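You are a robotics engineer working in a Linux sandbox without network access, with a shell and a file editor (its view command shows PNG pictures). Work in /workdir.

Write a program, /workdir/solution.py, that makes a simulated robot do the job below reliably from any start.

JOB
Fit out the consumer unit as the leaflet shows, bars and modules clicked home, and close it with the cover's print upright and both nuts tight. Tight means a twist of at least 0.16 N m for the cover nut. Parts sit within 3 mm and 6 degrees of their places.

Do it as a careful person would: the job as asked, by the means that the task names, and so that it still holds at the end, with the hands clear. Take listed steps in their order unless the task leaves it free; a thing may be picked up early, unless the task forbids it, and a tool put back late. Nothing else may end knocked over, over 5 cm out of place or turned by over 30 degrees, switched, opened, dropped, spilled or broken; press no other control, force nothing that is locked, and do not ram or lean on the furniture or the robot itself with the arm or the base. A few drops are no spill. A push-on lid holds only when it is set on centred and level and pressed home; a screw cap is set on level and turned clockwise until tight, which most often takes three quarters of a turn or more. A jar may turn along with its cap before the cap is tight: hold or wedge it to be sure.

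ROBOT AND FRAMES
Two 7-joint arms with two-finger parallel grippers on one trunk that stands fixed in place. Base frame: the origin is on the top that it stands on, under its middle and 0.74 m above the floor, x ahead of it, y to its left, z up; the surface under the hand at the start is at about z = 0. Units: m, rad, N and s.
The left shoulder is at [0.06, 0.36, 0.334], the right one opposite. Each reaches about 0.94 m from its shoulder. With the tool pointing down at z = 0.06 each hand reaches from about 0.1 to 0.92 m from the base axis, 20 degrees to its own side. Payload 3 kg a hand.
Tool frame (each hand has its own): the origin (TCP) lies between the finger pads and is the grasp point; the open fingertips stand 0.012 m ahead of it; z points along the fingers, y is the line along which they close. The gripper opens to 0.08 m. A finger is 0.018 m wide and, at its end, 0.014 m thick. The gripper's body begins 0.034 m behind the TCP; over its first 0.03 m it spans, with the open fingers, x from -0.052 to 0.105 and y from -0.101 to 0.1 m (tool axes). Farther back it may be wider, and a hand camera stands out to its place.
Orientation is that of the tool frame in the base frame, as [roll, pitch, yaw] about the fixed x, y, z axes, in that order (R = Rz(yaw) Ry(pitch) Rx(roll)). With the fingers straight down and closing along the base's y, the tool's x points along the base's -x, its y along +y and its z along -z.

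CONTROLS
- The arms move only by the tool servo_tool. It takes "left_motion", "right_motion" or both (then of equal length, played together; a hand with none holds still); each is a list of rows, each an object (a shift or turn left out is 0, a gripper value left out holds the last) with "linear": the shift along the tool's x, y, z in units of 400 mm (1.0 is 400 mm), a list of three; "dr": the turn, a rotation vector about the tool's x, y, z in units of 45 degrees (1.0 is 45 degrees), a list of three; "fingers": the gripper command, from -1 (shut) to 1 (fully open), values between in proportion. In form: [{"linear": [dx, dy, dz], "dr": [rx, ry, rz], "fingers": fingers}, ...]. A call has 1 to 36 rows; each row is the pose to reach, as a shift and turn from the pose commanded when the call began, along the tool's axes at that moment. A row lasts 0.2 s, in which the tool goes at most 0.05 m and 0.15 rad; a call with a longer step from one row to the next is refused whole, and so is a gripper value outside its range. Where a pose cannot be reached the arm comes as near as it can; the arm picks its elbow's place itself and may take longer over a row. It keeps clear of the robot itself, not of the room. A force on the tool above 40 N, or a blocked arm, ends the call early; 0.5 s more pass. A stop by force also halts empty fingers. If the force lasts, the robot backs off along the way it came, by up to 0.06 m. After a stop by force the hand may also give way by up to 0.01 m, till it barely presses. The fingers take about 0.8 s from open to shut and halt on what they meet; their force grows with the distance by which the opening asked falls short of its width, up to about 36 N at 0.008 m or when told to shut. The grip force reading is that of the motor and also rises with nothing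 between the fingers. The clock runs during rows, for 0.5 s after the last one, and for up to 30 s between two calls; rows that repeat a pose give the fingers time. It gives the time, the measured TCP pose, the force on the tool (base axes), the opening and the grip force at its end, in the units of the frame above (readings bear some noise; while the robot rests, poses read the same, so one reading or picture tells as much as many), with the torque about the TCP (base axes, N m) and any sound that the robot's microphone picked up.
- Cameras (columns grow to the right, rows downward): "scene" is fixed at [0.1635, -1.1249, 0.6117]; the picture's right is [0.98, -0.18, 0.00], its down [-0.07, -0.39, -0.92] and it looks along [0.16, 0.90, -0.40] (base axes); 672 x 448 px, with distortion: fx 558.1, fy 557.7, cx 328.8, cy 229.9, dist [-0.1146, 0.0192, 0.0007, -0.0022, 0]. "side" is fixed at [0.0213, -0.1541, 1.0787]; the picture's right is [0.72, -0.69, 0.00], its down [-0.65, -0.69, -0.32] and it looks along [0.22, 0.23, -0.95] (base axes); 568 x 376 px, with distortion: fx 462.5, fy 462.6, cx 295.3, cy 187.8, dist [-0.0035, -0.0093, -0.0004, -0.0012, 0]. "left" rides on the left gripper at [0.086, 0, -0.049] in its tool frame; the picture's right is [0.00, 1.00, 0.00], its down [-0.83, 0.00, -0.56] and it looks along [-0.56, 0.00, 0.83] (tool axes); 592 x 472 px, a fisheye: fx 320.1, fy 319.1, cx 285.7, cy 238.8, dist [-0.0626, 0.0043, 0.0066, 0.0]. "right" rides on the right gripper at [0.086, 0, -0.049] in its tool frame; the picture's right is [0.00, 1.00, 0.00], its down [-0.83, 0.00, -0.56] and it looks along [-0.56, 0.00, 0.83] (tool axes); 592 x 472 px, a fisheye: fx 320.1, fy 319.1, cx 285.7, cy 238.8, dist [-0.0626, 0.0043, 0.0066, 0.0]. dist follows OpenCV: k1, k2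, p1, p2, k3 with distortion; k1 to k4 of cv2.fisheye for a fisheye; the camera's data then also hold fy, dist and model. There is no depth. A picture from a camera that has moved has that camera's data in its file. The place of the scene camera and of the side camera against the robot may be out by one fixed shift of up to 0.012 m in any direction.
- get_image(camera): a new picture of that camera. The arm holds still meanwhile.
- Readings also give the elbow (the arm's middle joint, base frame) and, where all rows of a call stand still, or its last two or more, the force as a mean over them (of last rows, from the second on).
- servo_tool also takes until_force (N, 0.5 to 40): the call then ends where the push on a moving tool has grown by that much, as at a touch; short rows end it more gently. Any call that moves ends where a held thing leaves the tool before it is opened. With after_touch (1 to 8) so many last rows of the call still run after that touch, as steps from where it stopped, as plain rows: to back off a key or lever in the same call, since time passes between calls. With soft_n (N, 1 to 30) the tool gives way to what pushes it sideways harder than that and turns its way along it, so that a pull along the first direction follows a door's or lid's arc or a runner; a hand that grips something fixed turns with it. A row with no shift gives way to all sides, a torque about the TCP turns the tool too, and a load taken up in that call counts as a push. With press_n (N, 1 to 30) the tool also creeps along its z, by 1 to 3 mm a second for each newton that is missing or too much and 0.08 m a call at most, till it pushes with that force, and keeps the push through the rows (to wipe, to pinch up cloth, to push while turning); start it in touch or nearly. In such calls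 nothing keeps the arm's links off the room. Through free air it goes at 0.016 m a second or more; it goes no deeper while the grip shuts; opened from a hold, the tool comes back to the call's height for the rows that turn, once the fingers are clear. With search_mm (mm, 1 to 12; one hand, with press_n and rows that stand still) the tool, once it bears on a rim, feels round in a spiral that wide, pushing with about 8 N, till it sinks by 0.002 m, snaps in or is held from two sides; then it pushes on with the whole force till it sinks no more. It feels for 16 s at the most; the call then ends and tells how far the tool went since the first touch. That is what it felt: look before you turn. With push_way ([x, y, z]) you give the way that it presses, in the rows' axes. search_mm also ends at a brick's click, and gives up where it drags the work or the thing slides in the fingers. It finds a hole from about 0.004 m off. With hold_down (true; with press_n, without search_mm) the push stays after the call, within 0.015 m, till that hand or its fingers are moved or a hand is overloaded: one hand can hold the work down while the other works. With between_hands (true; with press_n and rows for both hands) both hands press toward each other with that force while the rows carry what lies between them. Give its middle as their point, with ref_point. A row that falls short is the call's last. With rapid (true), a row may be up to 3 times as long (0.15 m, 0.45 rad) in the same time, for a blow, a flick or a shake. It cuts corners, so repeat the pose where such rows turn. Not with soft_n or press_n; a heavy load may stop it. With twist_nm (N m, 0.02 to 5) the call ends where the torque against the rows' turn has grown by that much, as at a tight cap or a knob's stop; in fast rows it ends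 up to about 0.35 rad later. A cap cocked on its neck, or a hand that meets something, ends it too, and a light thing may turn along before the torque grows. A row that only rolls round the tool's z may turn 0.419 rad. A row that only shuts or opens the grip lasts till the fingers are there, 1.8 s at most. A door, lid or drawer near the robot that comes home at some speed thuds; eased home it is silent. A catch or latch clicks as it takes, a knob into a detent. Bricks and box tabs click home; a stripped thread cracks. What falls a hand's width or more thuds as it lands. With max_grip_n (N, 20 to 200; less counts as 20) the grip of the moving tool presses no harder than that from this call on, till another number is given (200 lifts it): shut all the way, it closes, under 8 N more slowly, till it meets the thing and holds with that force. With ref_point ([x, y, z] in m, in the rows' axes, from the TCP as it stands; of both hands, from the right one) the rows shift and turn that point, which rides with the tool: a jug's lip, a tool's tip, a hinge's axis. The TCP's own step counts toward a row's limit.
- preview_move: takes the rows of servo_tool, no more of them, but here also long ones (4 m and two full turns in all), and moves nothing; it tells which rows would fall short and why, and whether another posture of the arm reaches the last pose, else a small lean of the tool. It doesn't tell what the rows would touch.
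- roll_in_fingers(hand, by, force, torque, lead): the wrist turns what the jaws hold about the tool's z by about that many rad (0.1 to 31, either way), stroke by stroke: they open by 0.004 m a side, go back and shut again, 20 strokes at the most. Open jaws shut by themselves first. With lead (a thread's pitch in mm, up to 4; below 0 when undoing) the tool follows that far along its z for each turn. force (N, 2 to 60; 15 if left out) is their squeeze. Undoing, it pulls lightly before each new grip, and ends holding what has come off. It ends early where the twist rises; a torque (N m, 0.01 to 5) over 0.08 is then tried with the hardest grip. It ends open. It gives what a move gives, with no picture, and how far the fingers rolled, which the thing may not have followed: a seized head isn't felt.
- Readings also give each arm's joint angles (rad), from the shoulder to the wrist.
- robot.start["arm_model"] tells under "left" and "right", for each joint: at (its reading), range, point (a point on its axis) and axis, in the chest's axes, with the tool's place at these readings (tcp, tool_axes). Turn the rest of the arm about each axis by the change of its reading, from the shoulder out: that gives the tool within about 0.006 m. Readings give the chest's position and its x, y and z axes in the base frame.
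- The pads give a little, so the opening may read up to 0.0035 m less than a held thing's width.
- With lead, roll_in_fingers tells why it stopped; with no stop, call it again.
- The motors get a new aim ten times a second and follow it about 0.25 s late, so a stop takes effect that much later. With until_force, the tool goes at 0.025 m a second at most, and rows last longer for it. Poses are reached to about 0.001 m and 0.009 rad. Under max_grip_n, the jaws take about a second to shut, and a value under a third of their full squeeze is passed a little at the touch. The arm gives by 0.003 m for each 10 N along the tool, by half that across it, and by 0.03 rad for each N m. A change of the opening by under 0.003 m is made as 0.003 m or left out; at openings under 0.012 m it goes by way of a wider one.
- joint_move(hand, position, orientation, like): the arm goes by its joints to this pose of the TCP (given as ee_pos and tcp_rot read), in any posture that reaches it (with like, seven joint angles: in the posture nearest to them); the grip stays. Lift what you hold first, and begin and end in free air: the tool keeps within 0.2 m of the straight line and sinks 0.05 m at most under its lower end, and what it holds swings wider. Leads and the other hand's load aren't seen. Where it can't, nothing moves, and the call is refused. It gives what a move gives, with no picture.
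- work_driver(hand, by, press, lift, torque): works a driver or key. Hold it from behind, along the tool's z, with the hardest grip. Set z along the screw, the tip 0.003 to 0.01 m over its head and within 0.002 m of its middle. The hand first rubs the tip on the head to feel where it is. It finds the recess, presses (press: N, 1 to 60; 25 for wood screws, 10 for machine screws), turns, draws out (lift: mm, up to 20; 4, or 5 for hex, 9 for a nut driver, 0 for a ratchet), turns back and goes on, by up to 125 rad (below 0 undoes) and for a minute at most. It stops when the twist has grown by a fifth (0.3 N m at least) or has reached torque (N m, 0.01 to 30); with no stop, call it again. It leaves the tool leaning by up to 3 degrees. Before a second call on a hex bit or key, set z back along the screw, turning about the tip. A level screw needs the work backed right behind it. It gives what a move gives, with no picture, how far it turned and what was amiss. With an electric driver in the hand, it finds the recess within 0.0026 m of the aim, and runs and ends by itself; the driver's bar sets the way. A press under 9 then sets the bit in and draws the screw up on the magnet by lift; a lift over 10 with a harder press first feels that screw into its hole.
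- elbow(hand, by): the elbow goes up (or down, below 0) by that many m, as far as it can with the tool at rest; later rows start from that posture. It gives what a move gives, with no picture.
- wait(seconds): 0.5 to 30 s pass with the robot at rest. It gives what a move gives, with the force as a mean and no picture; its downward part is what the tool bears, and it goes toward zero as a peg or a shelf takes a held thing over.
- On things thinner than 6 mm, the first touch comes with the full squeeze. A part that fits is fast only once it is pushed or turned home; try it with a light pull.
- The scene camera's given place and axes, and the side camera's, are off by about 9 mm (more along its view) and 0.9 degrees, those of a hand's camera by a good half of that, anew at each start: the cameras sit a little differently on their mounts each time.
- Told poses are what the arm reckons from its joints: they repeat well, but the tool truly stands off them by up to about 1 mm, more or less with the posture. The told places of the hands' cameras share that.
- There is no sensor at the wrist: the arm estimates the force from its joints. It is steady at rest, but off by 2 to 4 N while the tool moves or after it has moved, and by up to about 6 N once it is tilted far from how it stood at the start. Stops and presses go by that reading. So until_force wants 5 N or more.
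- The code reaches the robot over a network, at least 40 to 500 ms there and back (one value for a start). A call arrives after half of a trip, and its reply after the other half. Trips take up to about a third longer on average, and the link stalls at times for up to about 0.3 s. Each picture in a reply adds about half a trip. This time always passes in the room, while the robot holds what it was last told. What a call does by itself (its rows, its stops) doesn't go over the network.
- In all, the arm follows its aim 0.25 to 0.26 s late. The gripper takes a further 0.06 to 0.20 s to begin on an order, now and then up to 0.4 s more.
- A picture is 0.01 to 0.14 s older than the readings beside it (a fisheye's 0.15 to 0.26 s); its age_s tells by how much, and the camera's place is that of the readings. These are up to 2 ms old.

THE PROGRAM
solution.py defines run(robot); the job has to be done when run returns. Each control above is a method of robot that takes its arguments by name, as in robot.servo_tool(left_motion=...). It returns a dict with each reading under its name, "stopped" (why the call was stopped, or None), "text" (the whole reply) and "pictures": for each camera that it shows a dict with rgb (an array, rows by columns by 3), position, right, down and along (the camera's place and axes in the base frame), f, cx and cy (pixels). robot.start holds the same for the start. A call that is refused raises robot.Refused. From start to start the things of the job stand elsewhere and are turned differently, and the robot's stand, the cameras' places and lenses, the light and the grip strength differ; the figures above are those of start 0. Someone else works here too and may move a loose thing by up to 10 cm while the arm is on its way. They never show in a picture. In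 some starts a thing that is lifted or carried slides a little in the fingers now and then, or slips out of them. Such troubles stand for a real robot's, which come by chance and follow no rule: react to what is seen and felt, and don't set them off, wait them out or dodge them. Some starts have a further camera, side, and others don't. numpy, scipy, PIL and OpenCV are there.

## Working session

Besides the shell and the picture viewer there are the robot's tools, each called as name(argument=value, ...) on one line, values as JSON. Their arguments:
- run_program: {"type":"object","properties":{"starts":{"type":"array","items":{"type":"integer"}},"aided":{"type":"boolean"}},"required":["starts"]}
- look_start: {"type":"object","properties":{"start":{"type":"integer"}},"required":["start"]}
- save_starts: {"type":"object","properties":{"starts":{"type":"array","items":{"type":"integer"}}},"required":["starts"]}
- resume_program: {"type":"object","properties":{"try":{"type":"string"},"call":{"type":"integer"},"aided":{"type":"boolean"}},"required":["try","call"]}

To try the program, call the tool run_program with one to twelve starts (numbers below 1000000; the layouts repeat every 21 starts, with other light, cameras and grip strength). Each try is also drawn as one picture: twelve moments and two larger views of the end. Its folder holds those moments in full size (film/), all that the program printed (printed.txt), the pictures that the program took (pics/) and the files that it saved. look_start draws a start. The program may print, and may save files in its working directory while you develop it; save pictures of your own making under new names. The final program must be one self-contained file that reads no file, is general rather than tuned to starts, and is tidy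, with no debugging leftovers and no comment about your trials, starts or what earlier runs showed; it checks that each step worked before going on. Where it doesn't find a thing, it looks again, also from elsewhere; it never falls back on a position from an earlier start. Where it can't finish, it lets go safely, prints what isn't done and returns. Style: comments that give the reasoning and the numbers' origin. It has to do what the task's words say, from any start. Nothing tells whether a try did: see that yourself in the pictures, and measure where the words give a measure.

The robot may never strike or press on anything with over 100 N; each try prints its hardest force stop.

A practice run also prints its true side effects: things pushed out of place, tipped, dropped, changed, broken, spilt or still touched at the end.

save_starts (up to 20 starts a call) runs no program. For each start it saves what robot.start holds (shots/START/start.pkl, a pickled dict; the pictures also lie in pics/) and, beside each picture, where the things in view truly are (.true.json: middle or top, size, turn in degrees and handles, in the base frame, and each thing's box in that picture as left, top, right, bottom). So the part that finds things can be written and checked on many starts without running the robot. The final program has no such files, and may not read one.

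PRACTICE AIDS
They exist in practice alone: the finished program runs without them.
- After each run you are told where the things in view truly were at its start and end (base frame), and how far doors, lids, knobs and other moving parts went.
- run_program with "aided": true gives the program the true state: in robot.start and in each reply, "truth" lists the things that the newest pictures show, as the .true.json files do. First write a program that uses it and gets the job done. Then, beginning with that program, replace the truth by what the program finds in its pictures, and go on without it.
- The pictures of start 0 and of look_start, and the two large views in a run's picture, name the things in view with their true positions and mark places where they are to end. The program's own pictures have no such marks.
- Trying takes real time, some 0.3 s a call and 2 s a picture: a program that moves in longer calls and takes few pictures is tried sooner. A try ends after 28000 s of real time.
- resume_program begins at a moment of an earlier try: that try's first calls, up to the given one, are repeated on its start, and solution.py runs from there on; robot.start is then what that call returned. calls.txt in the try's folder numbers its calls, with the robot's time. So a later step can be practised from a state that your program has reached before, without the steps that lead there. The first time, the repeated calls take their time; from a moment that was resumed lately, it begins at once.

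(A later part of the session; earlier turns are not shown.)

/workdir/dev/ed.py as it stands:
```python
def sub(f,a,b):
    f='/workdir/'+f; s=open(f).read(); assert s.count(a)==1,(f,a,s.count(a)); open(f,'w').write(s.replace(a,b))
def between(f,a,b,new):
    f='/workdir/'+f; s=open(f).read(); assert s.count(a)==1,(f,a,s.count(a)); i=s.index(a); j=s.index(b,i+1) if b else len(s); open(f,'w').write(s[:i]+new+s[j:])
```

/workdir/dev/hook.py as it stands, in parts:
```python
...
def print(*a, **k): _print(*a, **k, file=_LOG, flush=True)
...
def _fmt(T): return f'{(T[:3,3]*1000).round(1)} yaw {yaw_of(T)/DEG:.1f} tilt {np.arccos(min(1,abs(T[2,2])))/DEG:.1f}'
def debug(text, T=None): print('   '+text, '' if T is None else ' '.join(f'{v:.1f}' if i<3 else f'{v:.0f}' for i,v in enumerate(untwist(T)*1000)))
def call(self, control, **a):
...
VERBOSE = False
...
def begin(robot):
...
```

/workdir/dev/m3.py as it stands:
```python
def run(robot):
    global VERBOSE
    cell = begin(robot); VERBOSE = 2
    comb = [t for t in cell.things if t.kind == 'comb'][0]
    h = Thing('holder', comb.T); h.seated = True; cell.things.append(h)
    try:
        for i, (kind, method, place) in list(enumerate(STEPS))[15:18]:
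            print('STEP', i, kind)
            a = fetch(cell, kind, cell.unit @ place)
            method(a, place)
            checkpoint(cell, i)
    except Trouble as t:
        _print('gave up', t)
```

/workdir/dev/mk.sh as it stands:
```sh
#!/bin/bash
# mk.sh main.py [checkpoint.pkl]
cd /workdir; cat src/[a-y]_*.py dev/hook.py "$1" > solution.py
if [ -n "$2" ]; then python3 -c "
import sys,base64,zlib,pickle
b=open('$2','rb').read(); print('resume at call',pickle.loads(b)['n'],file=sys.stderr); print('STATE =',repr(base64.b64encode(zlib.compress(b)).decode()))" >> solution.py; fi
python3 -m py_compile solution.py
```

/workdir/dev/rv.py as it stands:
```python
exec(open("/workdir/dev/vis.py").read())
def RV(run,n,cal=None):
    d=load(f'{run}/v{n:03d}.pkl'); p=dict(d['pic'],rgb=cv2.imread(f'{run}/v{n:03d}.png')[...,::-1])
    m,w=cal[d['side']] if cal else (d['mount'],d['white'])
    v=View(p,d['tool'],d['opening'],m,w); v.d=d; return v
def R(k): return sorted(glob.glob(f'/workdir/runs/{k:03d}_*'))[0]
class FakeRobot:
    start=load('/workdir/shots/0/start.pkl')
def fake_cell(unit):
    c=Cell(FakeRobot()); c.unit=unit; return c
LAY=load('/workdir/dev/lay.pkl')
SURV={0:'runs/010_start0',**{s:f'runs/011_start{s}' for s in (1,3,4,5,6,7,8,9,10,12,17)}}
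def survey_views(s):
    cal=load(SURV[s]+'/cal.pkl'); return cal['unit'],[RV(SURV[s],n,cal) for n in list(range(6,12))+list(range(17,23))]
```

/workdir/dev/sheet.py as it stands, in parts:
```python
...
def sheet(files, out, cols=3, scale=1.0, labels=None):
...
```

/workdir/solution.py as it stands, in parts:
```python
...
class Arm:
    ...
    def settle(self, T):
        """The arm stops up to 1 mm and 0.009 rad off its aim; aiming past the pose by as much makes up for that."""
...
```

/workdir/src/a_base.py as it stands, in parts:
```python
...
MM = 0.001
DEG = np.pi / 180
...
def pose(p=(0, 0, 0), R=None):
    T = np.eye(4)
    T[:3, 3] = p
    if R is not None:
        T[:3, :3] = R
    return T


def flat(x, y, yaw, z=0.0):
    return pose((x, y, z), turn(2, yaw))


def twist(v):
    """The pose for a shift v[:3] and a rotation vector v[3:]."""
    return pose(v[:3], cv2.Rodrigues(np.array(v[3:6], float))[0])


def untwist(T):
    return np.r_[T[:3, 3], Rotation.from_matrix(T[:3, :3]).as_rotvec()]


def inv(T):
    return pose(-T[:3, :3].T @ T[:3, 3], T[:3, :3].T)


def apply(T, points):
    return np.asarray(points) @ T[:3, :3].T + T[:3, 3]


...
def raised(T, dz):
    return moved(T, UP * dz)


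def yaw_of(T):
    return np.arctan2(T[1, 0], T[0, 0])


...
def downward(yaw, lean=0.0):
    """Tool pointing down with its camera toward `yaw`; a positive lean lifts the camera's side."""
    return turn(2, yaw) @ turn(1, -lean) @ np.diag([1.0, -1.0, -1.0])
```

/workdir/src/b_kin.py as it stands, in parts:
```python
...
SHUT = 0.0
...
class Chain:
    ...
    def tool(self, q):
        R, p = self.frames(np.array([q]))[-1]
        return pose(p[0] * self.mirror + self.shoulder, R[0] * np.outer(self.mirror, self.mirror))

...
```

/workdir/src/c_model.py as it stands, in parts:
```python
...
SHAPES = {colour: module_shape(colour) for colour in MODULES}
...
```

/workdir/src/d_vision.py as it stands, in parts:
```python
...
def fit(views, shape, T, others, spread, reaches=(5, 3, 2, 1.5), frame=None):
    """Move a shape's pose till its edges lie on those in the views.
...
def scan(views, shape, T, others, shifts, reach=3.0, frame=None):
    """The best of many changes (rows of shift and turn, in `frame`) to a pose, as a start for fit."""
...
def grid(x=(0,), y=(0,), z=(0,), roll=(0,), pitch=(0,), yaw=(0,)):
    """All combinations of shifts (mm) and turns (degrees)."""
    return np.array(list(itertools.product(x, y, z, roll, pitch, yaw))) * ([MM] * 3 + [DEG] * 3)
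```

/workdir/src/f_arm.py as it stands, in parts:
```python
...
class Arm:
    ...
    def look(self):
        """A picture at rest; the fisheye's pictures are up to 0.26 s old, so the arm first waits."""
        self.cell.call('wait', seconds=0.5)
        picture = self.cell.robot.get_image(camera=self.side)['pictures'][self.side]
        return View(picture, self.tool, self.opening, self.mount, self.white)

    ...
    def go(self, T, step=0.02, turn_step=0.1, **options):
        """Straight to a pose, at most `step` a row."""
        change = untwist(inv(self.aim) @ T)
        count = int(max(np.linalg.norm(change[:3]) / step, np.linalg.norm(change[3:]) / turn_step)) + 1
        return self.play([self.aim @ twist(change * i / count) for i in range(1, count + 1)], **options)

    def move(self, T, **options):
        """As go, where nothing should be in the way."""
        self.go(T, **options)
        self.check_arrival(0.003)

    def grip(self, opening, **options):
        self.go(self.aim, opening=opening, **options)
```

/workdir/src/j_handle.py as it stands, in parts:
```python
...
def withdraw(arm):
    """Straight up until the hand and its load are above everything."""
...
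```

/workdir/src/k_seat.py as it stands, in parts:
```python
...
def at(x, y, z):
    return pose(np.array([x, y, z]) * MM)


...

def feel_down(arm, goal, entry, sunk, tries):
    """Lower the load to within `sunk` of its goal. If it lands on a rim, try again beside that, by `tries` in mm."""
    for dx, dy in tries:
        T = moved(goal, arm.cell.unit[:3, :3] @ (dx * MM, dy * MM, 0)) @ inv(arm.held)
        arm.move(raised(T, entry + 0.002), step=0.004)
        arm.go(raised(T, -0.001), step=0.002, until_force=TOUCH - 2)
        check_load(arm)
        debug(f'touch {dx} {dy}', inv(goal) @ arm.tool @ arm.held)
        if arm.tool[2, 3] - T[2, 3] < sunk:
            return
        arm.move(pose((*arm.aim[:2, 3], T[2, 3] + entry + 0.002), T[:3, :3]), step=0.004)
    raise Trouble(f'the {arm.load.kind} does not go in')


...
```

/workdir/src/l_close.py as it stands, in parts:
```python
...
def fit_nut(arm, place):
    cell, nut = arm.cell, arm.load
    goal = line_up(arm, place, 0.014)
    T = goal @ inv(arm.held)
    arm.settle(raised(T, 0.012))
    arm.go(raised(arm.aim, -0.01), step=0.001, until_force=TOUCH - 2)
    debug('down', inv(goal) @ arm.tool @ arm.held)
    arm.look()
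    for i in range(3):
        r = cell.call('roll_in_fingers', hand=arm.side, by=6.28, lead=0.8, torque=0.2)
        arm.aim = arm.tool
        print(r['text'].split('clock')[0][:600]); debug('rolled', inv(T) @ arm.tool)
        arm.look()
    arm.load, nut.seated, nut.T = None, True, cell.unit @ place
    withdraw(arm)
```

View /workdir/view/a.png

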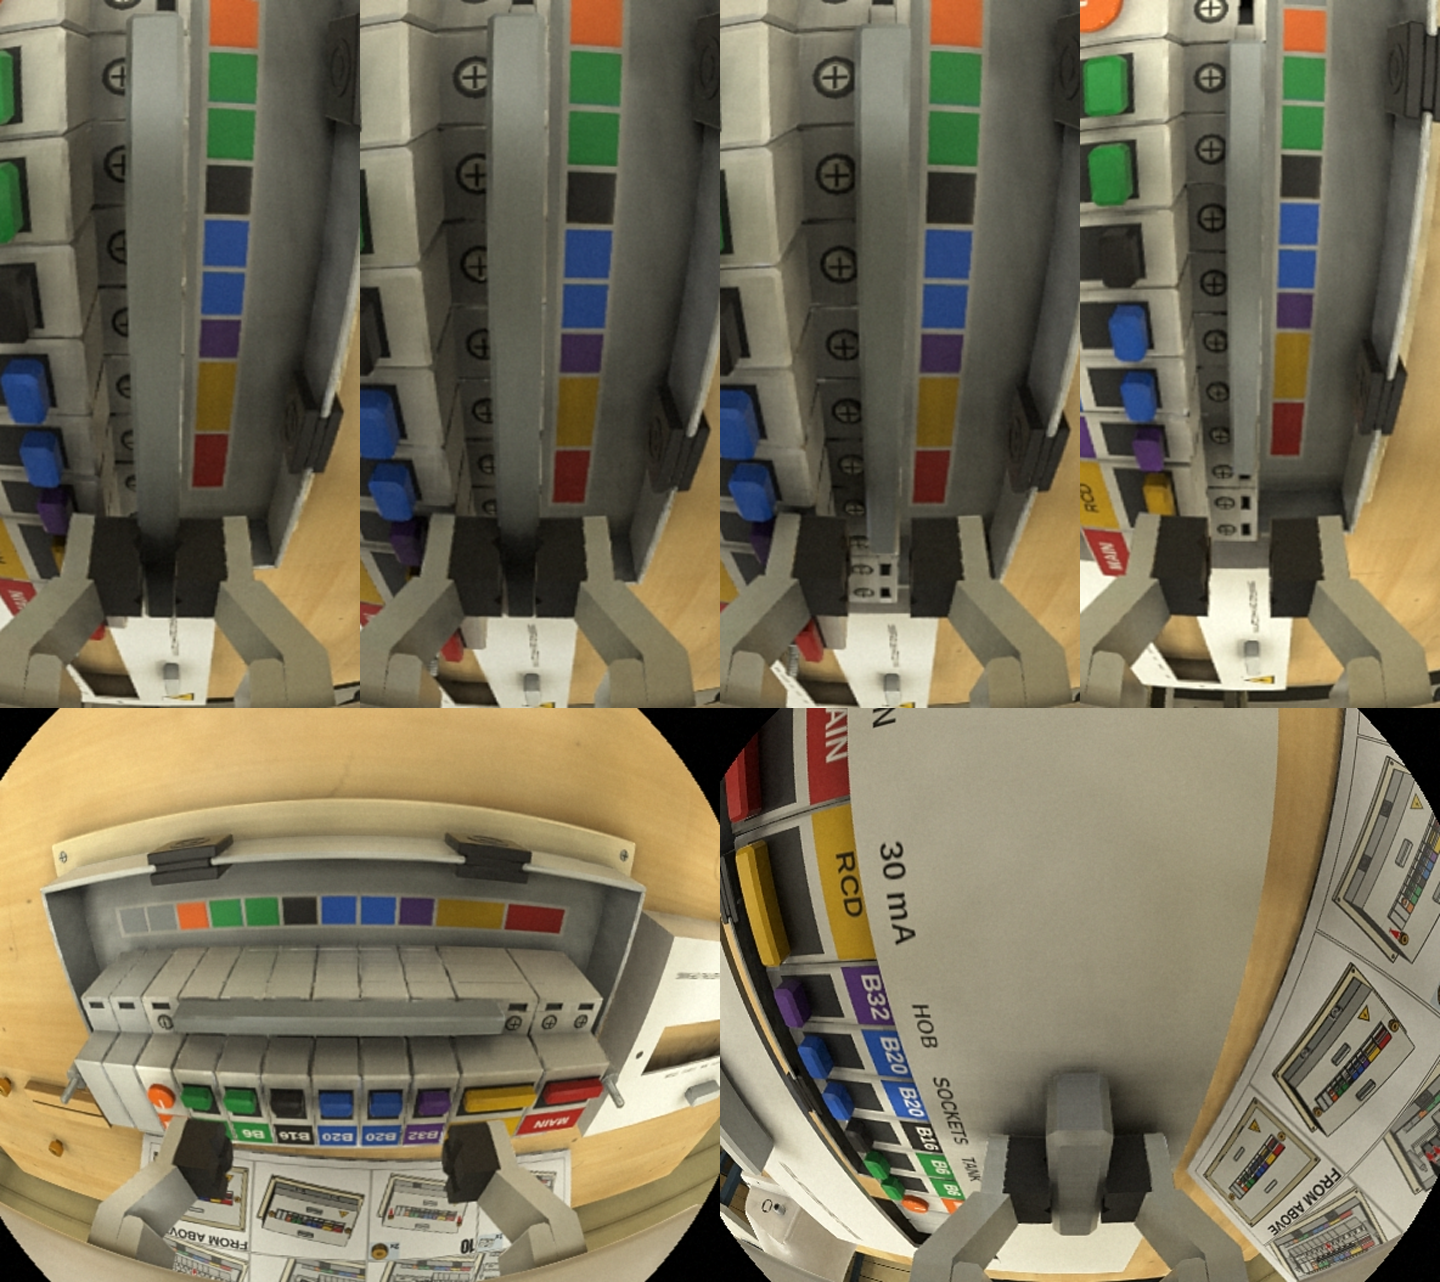

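```bash
cd /workdir; python3 - <<'E'
exec(open('dev/ed.py').read())
sub('src/k_seat.py',"def feel_down(",'''def home_in(arm, T, points):
    """Bring some points of the load to where they are at the tool pose T, to within 0.3 mm sideways.

    The joints stick, so the tool stops up to 1 mm beside its aim, but much alike each time it comes down from above.
    """
    aim = T
    for _ in range(6):
        arm.move(raised(aim, 0.006), step=0.005)
        arm.move(aim, step=0.002)
        miss = apply(arm.tool @ arm.held, points) - apply(T @ arm.held, points)
        debug(f'home {np.abs(miss[:, :2]).max() * 1000:.2f}', inv(T) @ arm.tool)
        if np.abs(miss[:, :2]).max() < 0.3 * MM:
            break
        aim = aim @ twist(0.7 * untwist(inv(arm.tool) @ T))


def feel_down(''')
sub('src/l_close.py',"""    arm.settle(raised(T, 0.012))
    arm.go(raised(arm.aim, -0.01), step=0.001""","""    home_in(arm, raised(T, 0.011), np.zeros((1, 3)))
    arm.go(raised(arm.aim, -0.01), step=0.001""")
sub('dev/m3.py',"[15:18]","[17:18]")
between('dev/m3.py',"    comb = [t","    try:","")
E
dev/mk.sh dev/m3.py runs/025_start1/ck_16.pkl
```

```text
resume at call 764
```

resume_program(try="runs/025_start1", call=764, aided=true)

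```text
start 1: the program ran to its end; ended at 1210 s after 41 calls; force stops 0; side effects: none; picture: runs/026_start1/film.png
truly, at the start (base frame, m): cable inlet middle [0.179, 0.039, 0.012], turned -79.0 degrees; cable inlet middle [0.204, -0.055, 0.012], turned -119.0 degrees; comb busbar middle [0.485, -0.22, 0.015], turned -90.0 degrees; consumer unit cover middle [0.379, 0.387, 0.028], turned -88.0 degrees; neutral bar middle [0.17, 0.242, 0.011], turned -56.0 degrees; earth bar middle [0.221, 0.338, 0.011], turned -115.0 degrees; red main switch middle [0.393, -0.284, 0.037], turned -80.0 degrees; yellow trip switch middle [0.396, -0.162, 0.037], turned -87.0 degrees; purple marked breaker middle [0.22, -0.301, 0.037], turned -81.0 degrees; blue marked breaker middle [0.184, -0.128, 0.037], turned -83.0 degrees; blue marked breaker middle [0.239, -0.354, 0.037], turned -84.0 degrees; black marked breaker middle [0.183, -0.242, 0.037], turned -92.0 degrees; green marked breaker middle [0.364, -0.444, 0.037], turned -91.0 degrees; green marked breaker middle [0.297, -0.143, 0.037], turned -117.0 degrees; stair timer module middle [0.385, -0.207, 0.035], turned -93.0 degrees; blank module middle [0.368, -0.344, 0.033], turned -98.0 degrees
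truly, at the end (base frame, m): cable inlet middle [0.272, -0.01, 0.033], turned -90.0 degrees; cable inlet middle [0.272, 0.11, 0.033], turned 89.0 degrees; comb busbar middle [0.324, 0.05, 0.067], turned 90.0 degrees; consumer unit cover middle [0.36, 0.049, 0.073], turned -90.0 degrees; neutral bar middle [0.422, 0.11, 0.036], turned -90.0 degrees; earth bar middle [0.422, -0.01, 0.036], turned -90.0 degrees; red main switch middle [0.36, 0.149, 0.059], turned -90.0 degrees; yellow trip switch middle [0.36, 0.113, 0.059], turned -90.0 degrees; purple marked breaker middle [0.36, 0.086, 0.059], turned -90.0 degrees; blue marked breaker middle [0.36, 0.068, 0.059], turned -90.0 degrees; blue marked breaker middle [0.36, 0.05, 0.059], turned -90.0 degrees; black marked breaker middle [0.36, 0.032, 0.059], turned -90.0 degrees; green marked breaker middle [0.36, -0.004, 0.059], turned -90.0 degrees; green marked breaker middle [0.36, 0.014, 0.059], turned -90.0 degrees; stair timer module middle [0.36, -0.022, 0.057], turned -90.0 degrees; blank module middle [0.36, -0.04, 0.055], turned -90.0 degrees
```

```bash
cd /workdir; cut -c1-600 runs/026_start1/log.txt
```

```text
STEP 17 nut
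   choice ('right', 3) cost 9 q [ 0.1  0.1  0.   2.7  0.   0.4 -0. ] [ 477.3 -326.9   20. ] yaw -173.0 tilt 0.0 
   [1082] joint l 513.2 168.4 185.5 F -1 -1 1 w23.8  
   [1084] joint l 510.7 602.2 351.6 F 1 0 2 w23.8  
   [1087] joint l 138.9 813.0 524.1 F -1 0 2 w23.8  
   [1089] joint r 455.2 -663.6 298.0 F 0 -1 2 w60.2  
   [1091] joint r 476.8 -326.5 109.9 F 0 -1 0 w60.2  
   v92   sight nut 0.87 0.7 0.7 0.0 -0 0 -0
   [1094] servo r 476.7 -326.4 110.0 F -1 0 0 w34.0  
   [1095] servo r 476.8 -326.5 59.6 F 0 0 1 w34.0  
   [1098] servo r 476.9 -326.7 20.3 F -1 0 1 w34.0  
   [1099] servo r 476.8 -326.8 20.3 F -1 0 1 w19.0  
   [1101] servo r 477.0 -326.5 110.2 F 0 -1 0 w19.0  
   [1103] joint r 359.2 -83.9 162.8 F 0 0 1 w19.0  
   v93   held nut 0.93 -0.1 0.1 -0.1 -0 -0 -0
   slid nut 0.91 -0.0 0.1 0.4 -0 -60 -0
   unit 0.84 0.1 -0.1 0.1 -0 0 0
   [1107] servo r 359.1 -83.9 162.7 F -1 0 1 w18.7  
   [1108] servo r 359.5 -84.2 141.3 F 0 1 0 w18.7  
   [1110] servo r 359.6 -83.9 121.2 F 0 0 1 w18.7  
   v94   held nut 0.92 0.0 0.1 0.1 -0 0 -0
   slid nut 0.94 -0.3 0.2 0.3 -0 -5 -0
   unit 0.82 0.0 -0.0 0.3 -0 0 0
   [1114] servo r 359.5 -84.0 119.4 F 0 -1 1 w18.7  
   [1115] servo r 359.8 -83.7 113.8 F 0 1 1 w18.7  
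   home 0.55 -0.7 0.1 0.1 -1 -0 3
   [1116] servo r 359.5 -83.8 119.8 F -1 0 1 w18.7  
   [1118] servo r 359.7 -83.9 114.6 F 0 0 1 w18.7  
   home 0.45 -0.5 -0.0 -0.7 -1 -0 3
   [1119] servo r 359.3 -84.6 119.3 F -1 0 0 w18.7  
   [1120] servo r 359.4 -84.0 113.5 F 0 2 1 w18.7  
   home 0.22 -0.2 0.0 0.4 -1 -4 -6
   [1122] servo r 359.1 -83.7 108.5 F -1 4 0 w18.7  touch
   down 0.4 -0.1 5.6 -2 -1 6
   v95   [1150] roll_ r 360.1 -82.9 107.9 F -1 0 0 w30.9  

   rolled -1.3 0.6 -5.0 -4 -5 -7
   v96   [1178] roll_ r 360.3 -83.0 107.3 F 0 0 0 w30.9  

   rolled -1.5 0.4 -4.4 2 -7 -13
   v97   [1207] roll_ r 359.7 -83.1 106.4 F 0 0 1 w30.9  

   rolled -0.9 0.6 -3.5 4 -5 -12
   v98   [1210] servo r 359.3 -82.9 136.9 F -1 0 0 w30.9  
== checkpoint 17 after call 805 clock 1210 cpu 12
```

```bash
cd /workdir; cat > dev/t41.py <<'E'
exec(open('dev/rv.py').read())
run='runs/026_start1'
ims=[cv2.resize(RV(run,n).rgb[250:430,200:380,::-1].astype(np.uint8),None,fx=2.8,fy=2.8,interpolation=cv2.INTER_CUBIC) for n in (93,94,95,96,97,98)]
sheet(ims,'view/a.png',3)
for n in (95,96,97,98):
    v=RV(run,n); U=v.d['unit']; T0=U@at(134,0,88); oth=[(SHAPES[k],T) for k,T,s in v.d['things'] if k!='nut']+[(SHAPES['unit'],U)]
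    T=scan([v],SHAPES['nut'],T0,oth,grid(z=np.arange(-7,5,1)),2); T,s=fit([v],SHAPES['nut'],T,oth,(0.0003,0.0003,0.003,0.01,0.01,0.01),(3,2,1.5)); print(n,s,(inv(U)@T)[:3,3]*1000,yaw_of(v.tool)/DEG,v.d['q'][6])
E
python3 dev/t41.py; grep -n -A3 -i "roll" runs/026_start1/calls.txt | head
```

```text
95 0.7686238884925842 [133.9939   0.0069  88.7429] -149.88575920622336 0.234
96 0.8049325942993164 [133.9742  -0.0139  87.981 ] -149.7138718676841 0.239
97 0.8817868828773499 [133.934   -0.0392  86.9924] -149.37009719060563 0.258
98 0.7765873074531555 [133.973   -0.0175  85.9571] -149.4273929701187 0.269
796:796 1149.6 s roll_in_fingers
797-797 1150.7 s wait
798-798 1150.8 s get_image
799:799 1178.3 s roll_in_fingers
800-800 1179.4 s wait
801-801 1179.5 s get_image
802:802 1207.0 s roll_in_fingers
803-803 1208.1 s wait
804-804 1208.2 s get_image
805-805 1209.5 s servo_tool
```

View /workdir/view/a.png

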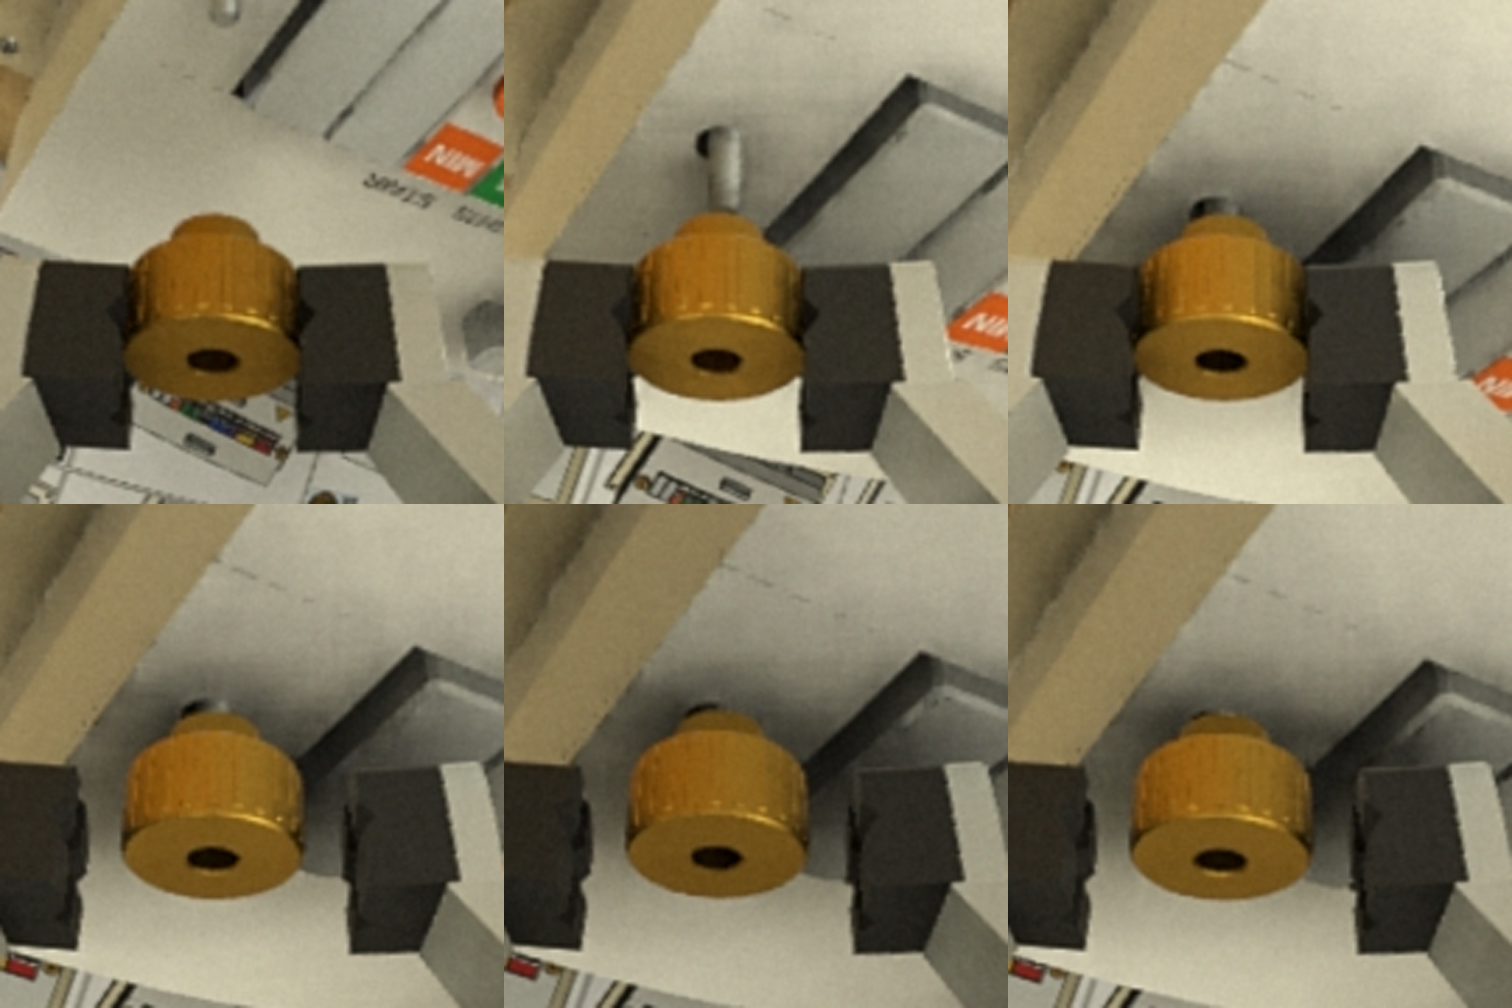

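```bash
cd /workdir; cat > dev/m3.py <<'E'
def run(robot):
    global VERBOSE
    cell = begin(robot); VERBOSE = 2; a = cell.right
    P = (cell.unit @ at(134, 0, 106))[:3, 3]; R = downward(-150 * DEG)
    a.move(pose(P, R), step=0.005)
    def roll(**k):
        r = cell.call('roll_in_fingers', hand='right', **k); a.aim = a.tool
        print({x: r[x] for x in r if x not in ('text', 'pictures', 'truth') and not x.startswith(('left', 'right', 'chest'))}, [l for l in r['text'].split('\n') if not l.startswith(('left_', 'right_', 'chest', 'truth'))], _fmt(a.tool))
    roll(by=0.8, lead=1)
    a.move(pose(P, R)); roll(by=2.5, lead=1)
    a.move(pose(P - [0, 0, 0.001], R)); roll(by=31, lead=1, torque=0.25); a.look()
    a.move(pose(a.tool[:3, 3], R)); print('idle', a.torque)
    a.grip(SHUT); T0 = a.aim
    for ang in (0, 0.01, 0.02, 0.03, 0.04, 0.05, 0.06):
        a.go(T0 @ flat(0, 0, ang)); print(ang, untwist(inv(T0) @ a.tool)[5].round(4), a.torque, cell.heard)
        if abs(a.torque[2]) > 0.4: break
    a.grip(0.03); print('idle', a.torque); withdraw(a)
E
dev/mk.sh dev/m3.py runs/026_start1/ck_17.pkl
```

```text
resume at call 805
```

resume_program(try="runs/026_start1", call=805, aided=true)

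```text
start 1: the program ran to its end; ended at 1311 s after 19 calls; force stops 0; side effects: none; picture: runs/027_start1/film.png
truly, at the start (base frame, m): cable inlet middle [0.179, 0.039, 0.012], turned -79.0 degrees; cable inlet middle [0.204, -0.055, 0.012], turned -119.0 degrees; comb busbar middle [0.485, -0.22, 0.015], turned -90.0 degrees; consumer unit cover middle [0.379, 0.387, 0.028], turned -88.0 degrees; neutral bar middle [0.17, 0.242, 0.011], turned -56.0 degrees; earth bar middle [0.221, 0.338, 0.011], turned -115.0 degrees; red main switch middle [0.393, -0.284, 0.037], turned -80.0 degrees; yellow trip switch middle [0.396, -0.162, 0.037], turned -87.0 degrees; purple marked breaker middle [0.22, -0.301, 0.037], turned -81.0 degrees; blue marked breaker middle [0.184, -0.128, 0.037], turned -83.0 degrees; blue marked breaker middle [0.239, -0.354, 0.037], turned -84.0 degrees; black marked breaker middle [0.183, -0.242, 0.037], turned -92.0 degrees; green marked breaker middle [0.364, -0.444, 0.037], turned -91.0 degrees; green marked breaker middle [0.297, -0.143, 0.037], turned -117.0 degrees; stair timer module middle [0.385, -0.207, 0.035], turned -93.0 degrees; blank module middle [0.368, -0.344, 0.033], turned -98.0 degrees
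truly, at the end (base frame, m): cable inlet middle [0.272, -0.01, 0.033], turned -90.0 degrees; cable inlet middle [0.272, 0.11, 0.033], turned 89.0 degrees; consumer unit cover middle [0.36, 0.049, 0.073], turned -90.0 degrees; red main switch middle [0.36, 0.149, 0.059], turned -90.0 degrees; yellow trip switch middle [0.36, 0.113, 0.059], turned -90.0 degrees; purple marked breaker middle [0.36, 0.086, 0.059], turned -90.0 degrees; blue marked breaker middle [0.36, 0.068, 0.059], turned -90.0 degrees; blue marked breaker middle [0.36, 0.05, 0.059], turned -90.0 degrees; black marked breaker middle [0.36, 0.032, 0.059], turned -90.0 degrees; green marked breaker middle [0.36, -0.004, 0.059], turned -90.0 degrees; green marked breaker middle [0.36, 0.014, 0.059], turned -90.0 degrees; stair timer module middle [0.36, -0.022, 0.057], turned -90.0 degrees; blank module middle [0.36, -0.04, 0.055], turned -90.0 degrees; blank module middle [0.36, -0.058, 0.055], turned -90.0 degrees; cover nut middle [0.584, -0.307, 0.009], turned -66.0 degrees; cover nut middle [0.36, -0.083, 0.092], turned -47.0 degrees
```

```bash
cd /workdir; cut -c1-800 runs/027_start1/log.txt
```

```text
   [1212] servo r 359.8 -84.1 105.8 F 0 0 0 w30.9  
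   [1218] roll_ r 359.2 -83.0 105.8 F 0 0 0 w30.9  
{'stopped': None, 'clock': 1217.5, 'head pan, tilt': [0.11, 1.131], 'fingers rolled': 0.803, 'strokes': 1} ['clock: 1217.5', 'head pan, tilt: [0.11, 1.131]', 'fingers rolled: 0.803', 'strokes: 1'] [359.2 -83.  105.8] yaw 164.0 tilt 0.5
   [1220] servo r 359.3 -84.0 105.8 F 0 -2 0 w30.9  
   [1236] roll_ r 359.6 -83.1 105.2 F 0 0 0 w31.3  
{'stopped': None, 'clock': 1235.5, 'head pan, tilt': [0.11, 1.131], 'fingers rolled': 2.496, 'strokes': 2} ['clock: 1235.5', 'head pan, tilt: [0.11, 1.131]', 'fingers rolled: 2.496', 'strokes: 2'] [359.6 -83.1 105.2] yaw -172.1 tilt 0.3
   [1237] servo r 359.0 -83.9 105.2 F 0 0 0 w31.3  
   [1297] roll_ r 359.3 -82.8 101.4 F 0 0 -1 w31.3  
{'stopped': None, 'clock': 1297.4, 'head pan, tilt': [0.11, 1.131], 'fingers rolled': 17.104, 'strokes': 6} ['clock: 1297.4', 'head pan, tilt: [0.11, 1.131]', 'fingers rolled: 17.104', 'strokes: 6'] [359.3 -82.8 101.4] yaw 130.0 tilt 0.2
   v99   [1302] servo r 359.5 -82.6 100.9 F -1 0 1 w31.3  
idle [-0.06 -0.15  0.02]
   [1303] servo r 359.8 -83.1 101.0 F 0 -3 2 w18.7  
   [1304] servo r 359.8 -83.1 101.0 F 0 -3 2 w18.7  
0 -0.005 [-0.1  -0.19  0.09] 
   [1305] servo r 359.8 -83.1 101.0 F 0 -4 2 w18.7  
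0.01 0.0 [-0.11 -0.18  0.12] 
   [1306] servo r 359.8 -83.0 101.0 F 0 -4 2 w18.7  
0.02 0.007 [-0.01 -0.13  0.21] 
   [1306] servo r 359.8 -83.0 101.0 F 0 -4 2 w18.7  
0.03 0.021 [-0.01 -0.01  0.2 ] 
   [1307] servo r 359.8 -83.0 101.1 F 1 -4 2 w18.7  
0.04 0.028 [-0.06 -0.05  0.24] 
   [1308] servo r 360.1 -83.1 101.2 F 0 -3 2 w18.7  
0.05 0.042 [-0.16 -0.17  0.19] 
   [1309] servo r 360.1 -83.1 101.2 F 0 -4 2 w18.7  
0.06 0.047 [-0.11 -0.2   0.17] 
   [1310] servo r 360.0 -82.0 101.2 F 0 0 1 w29.6  
idle [-0.05 -0.02 -0.04]
   [1311] servo r 359.4 -82.6 130.8 F -1 -1 0 w29.6  
```

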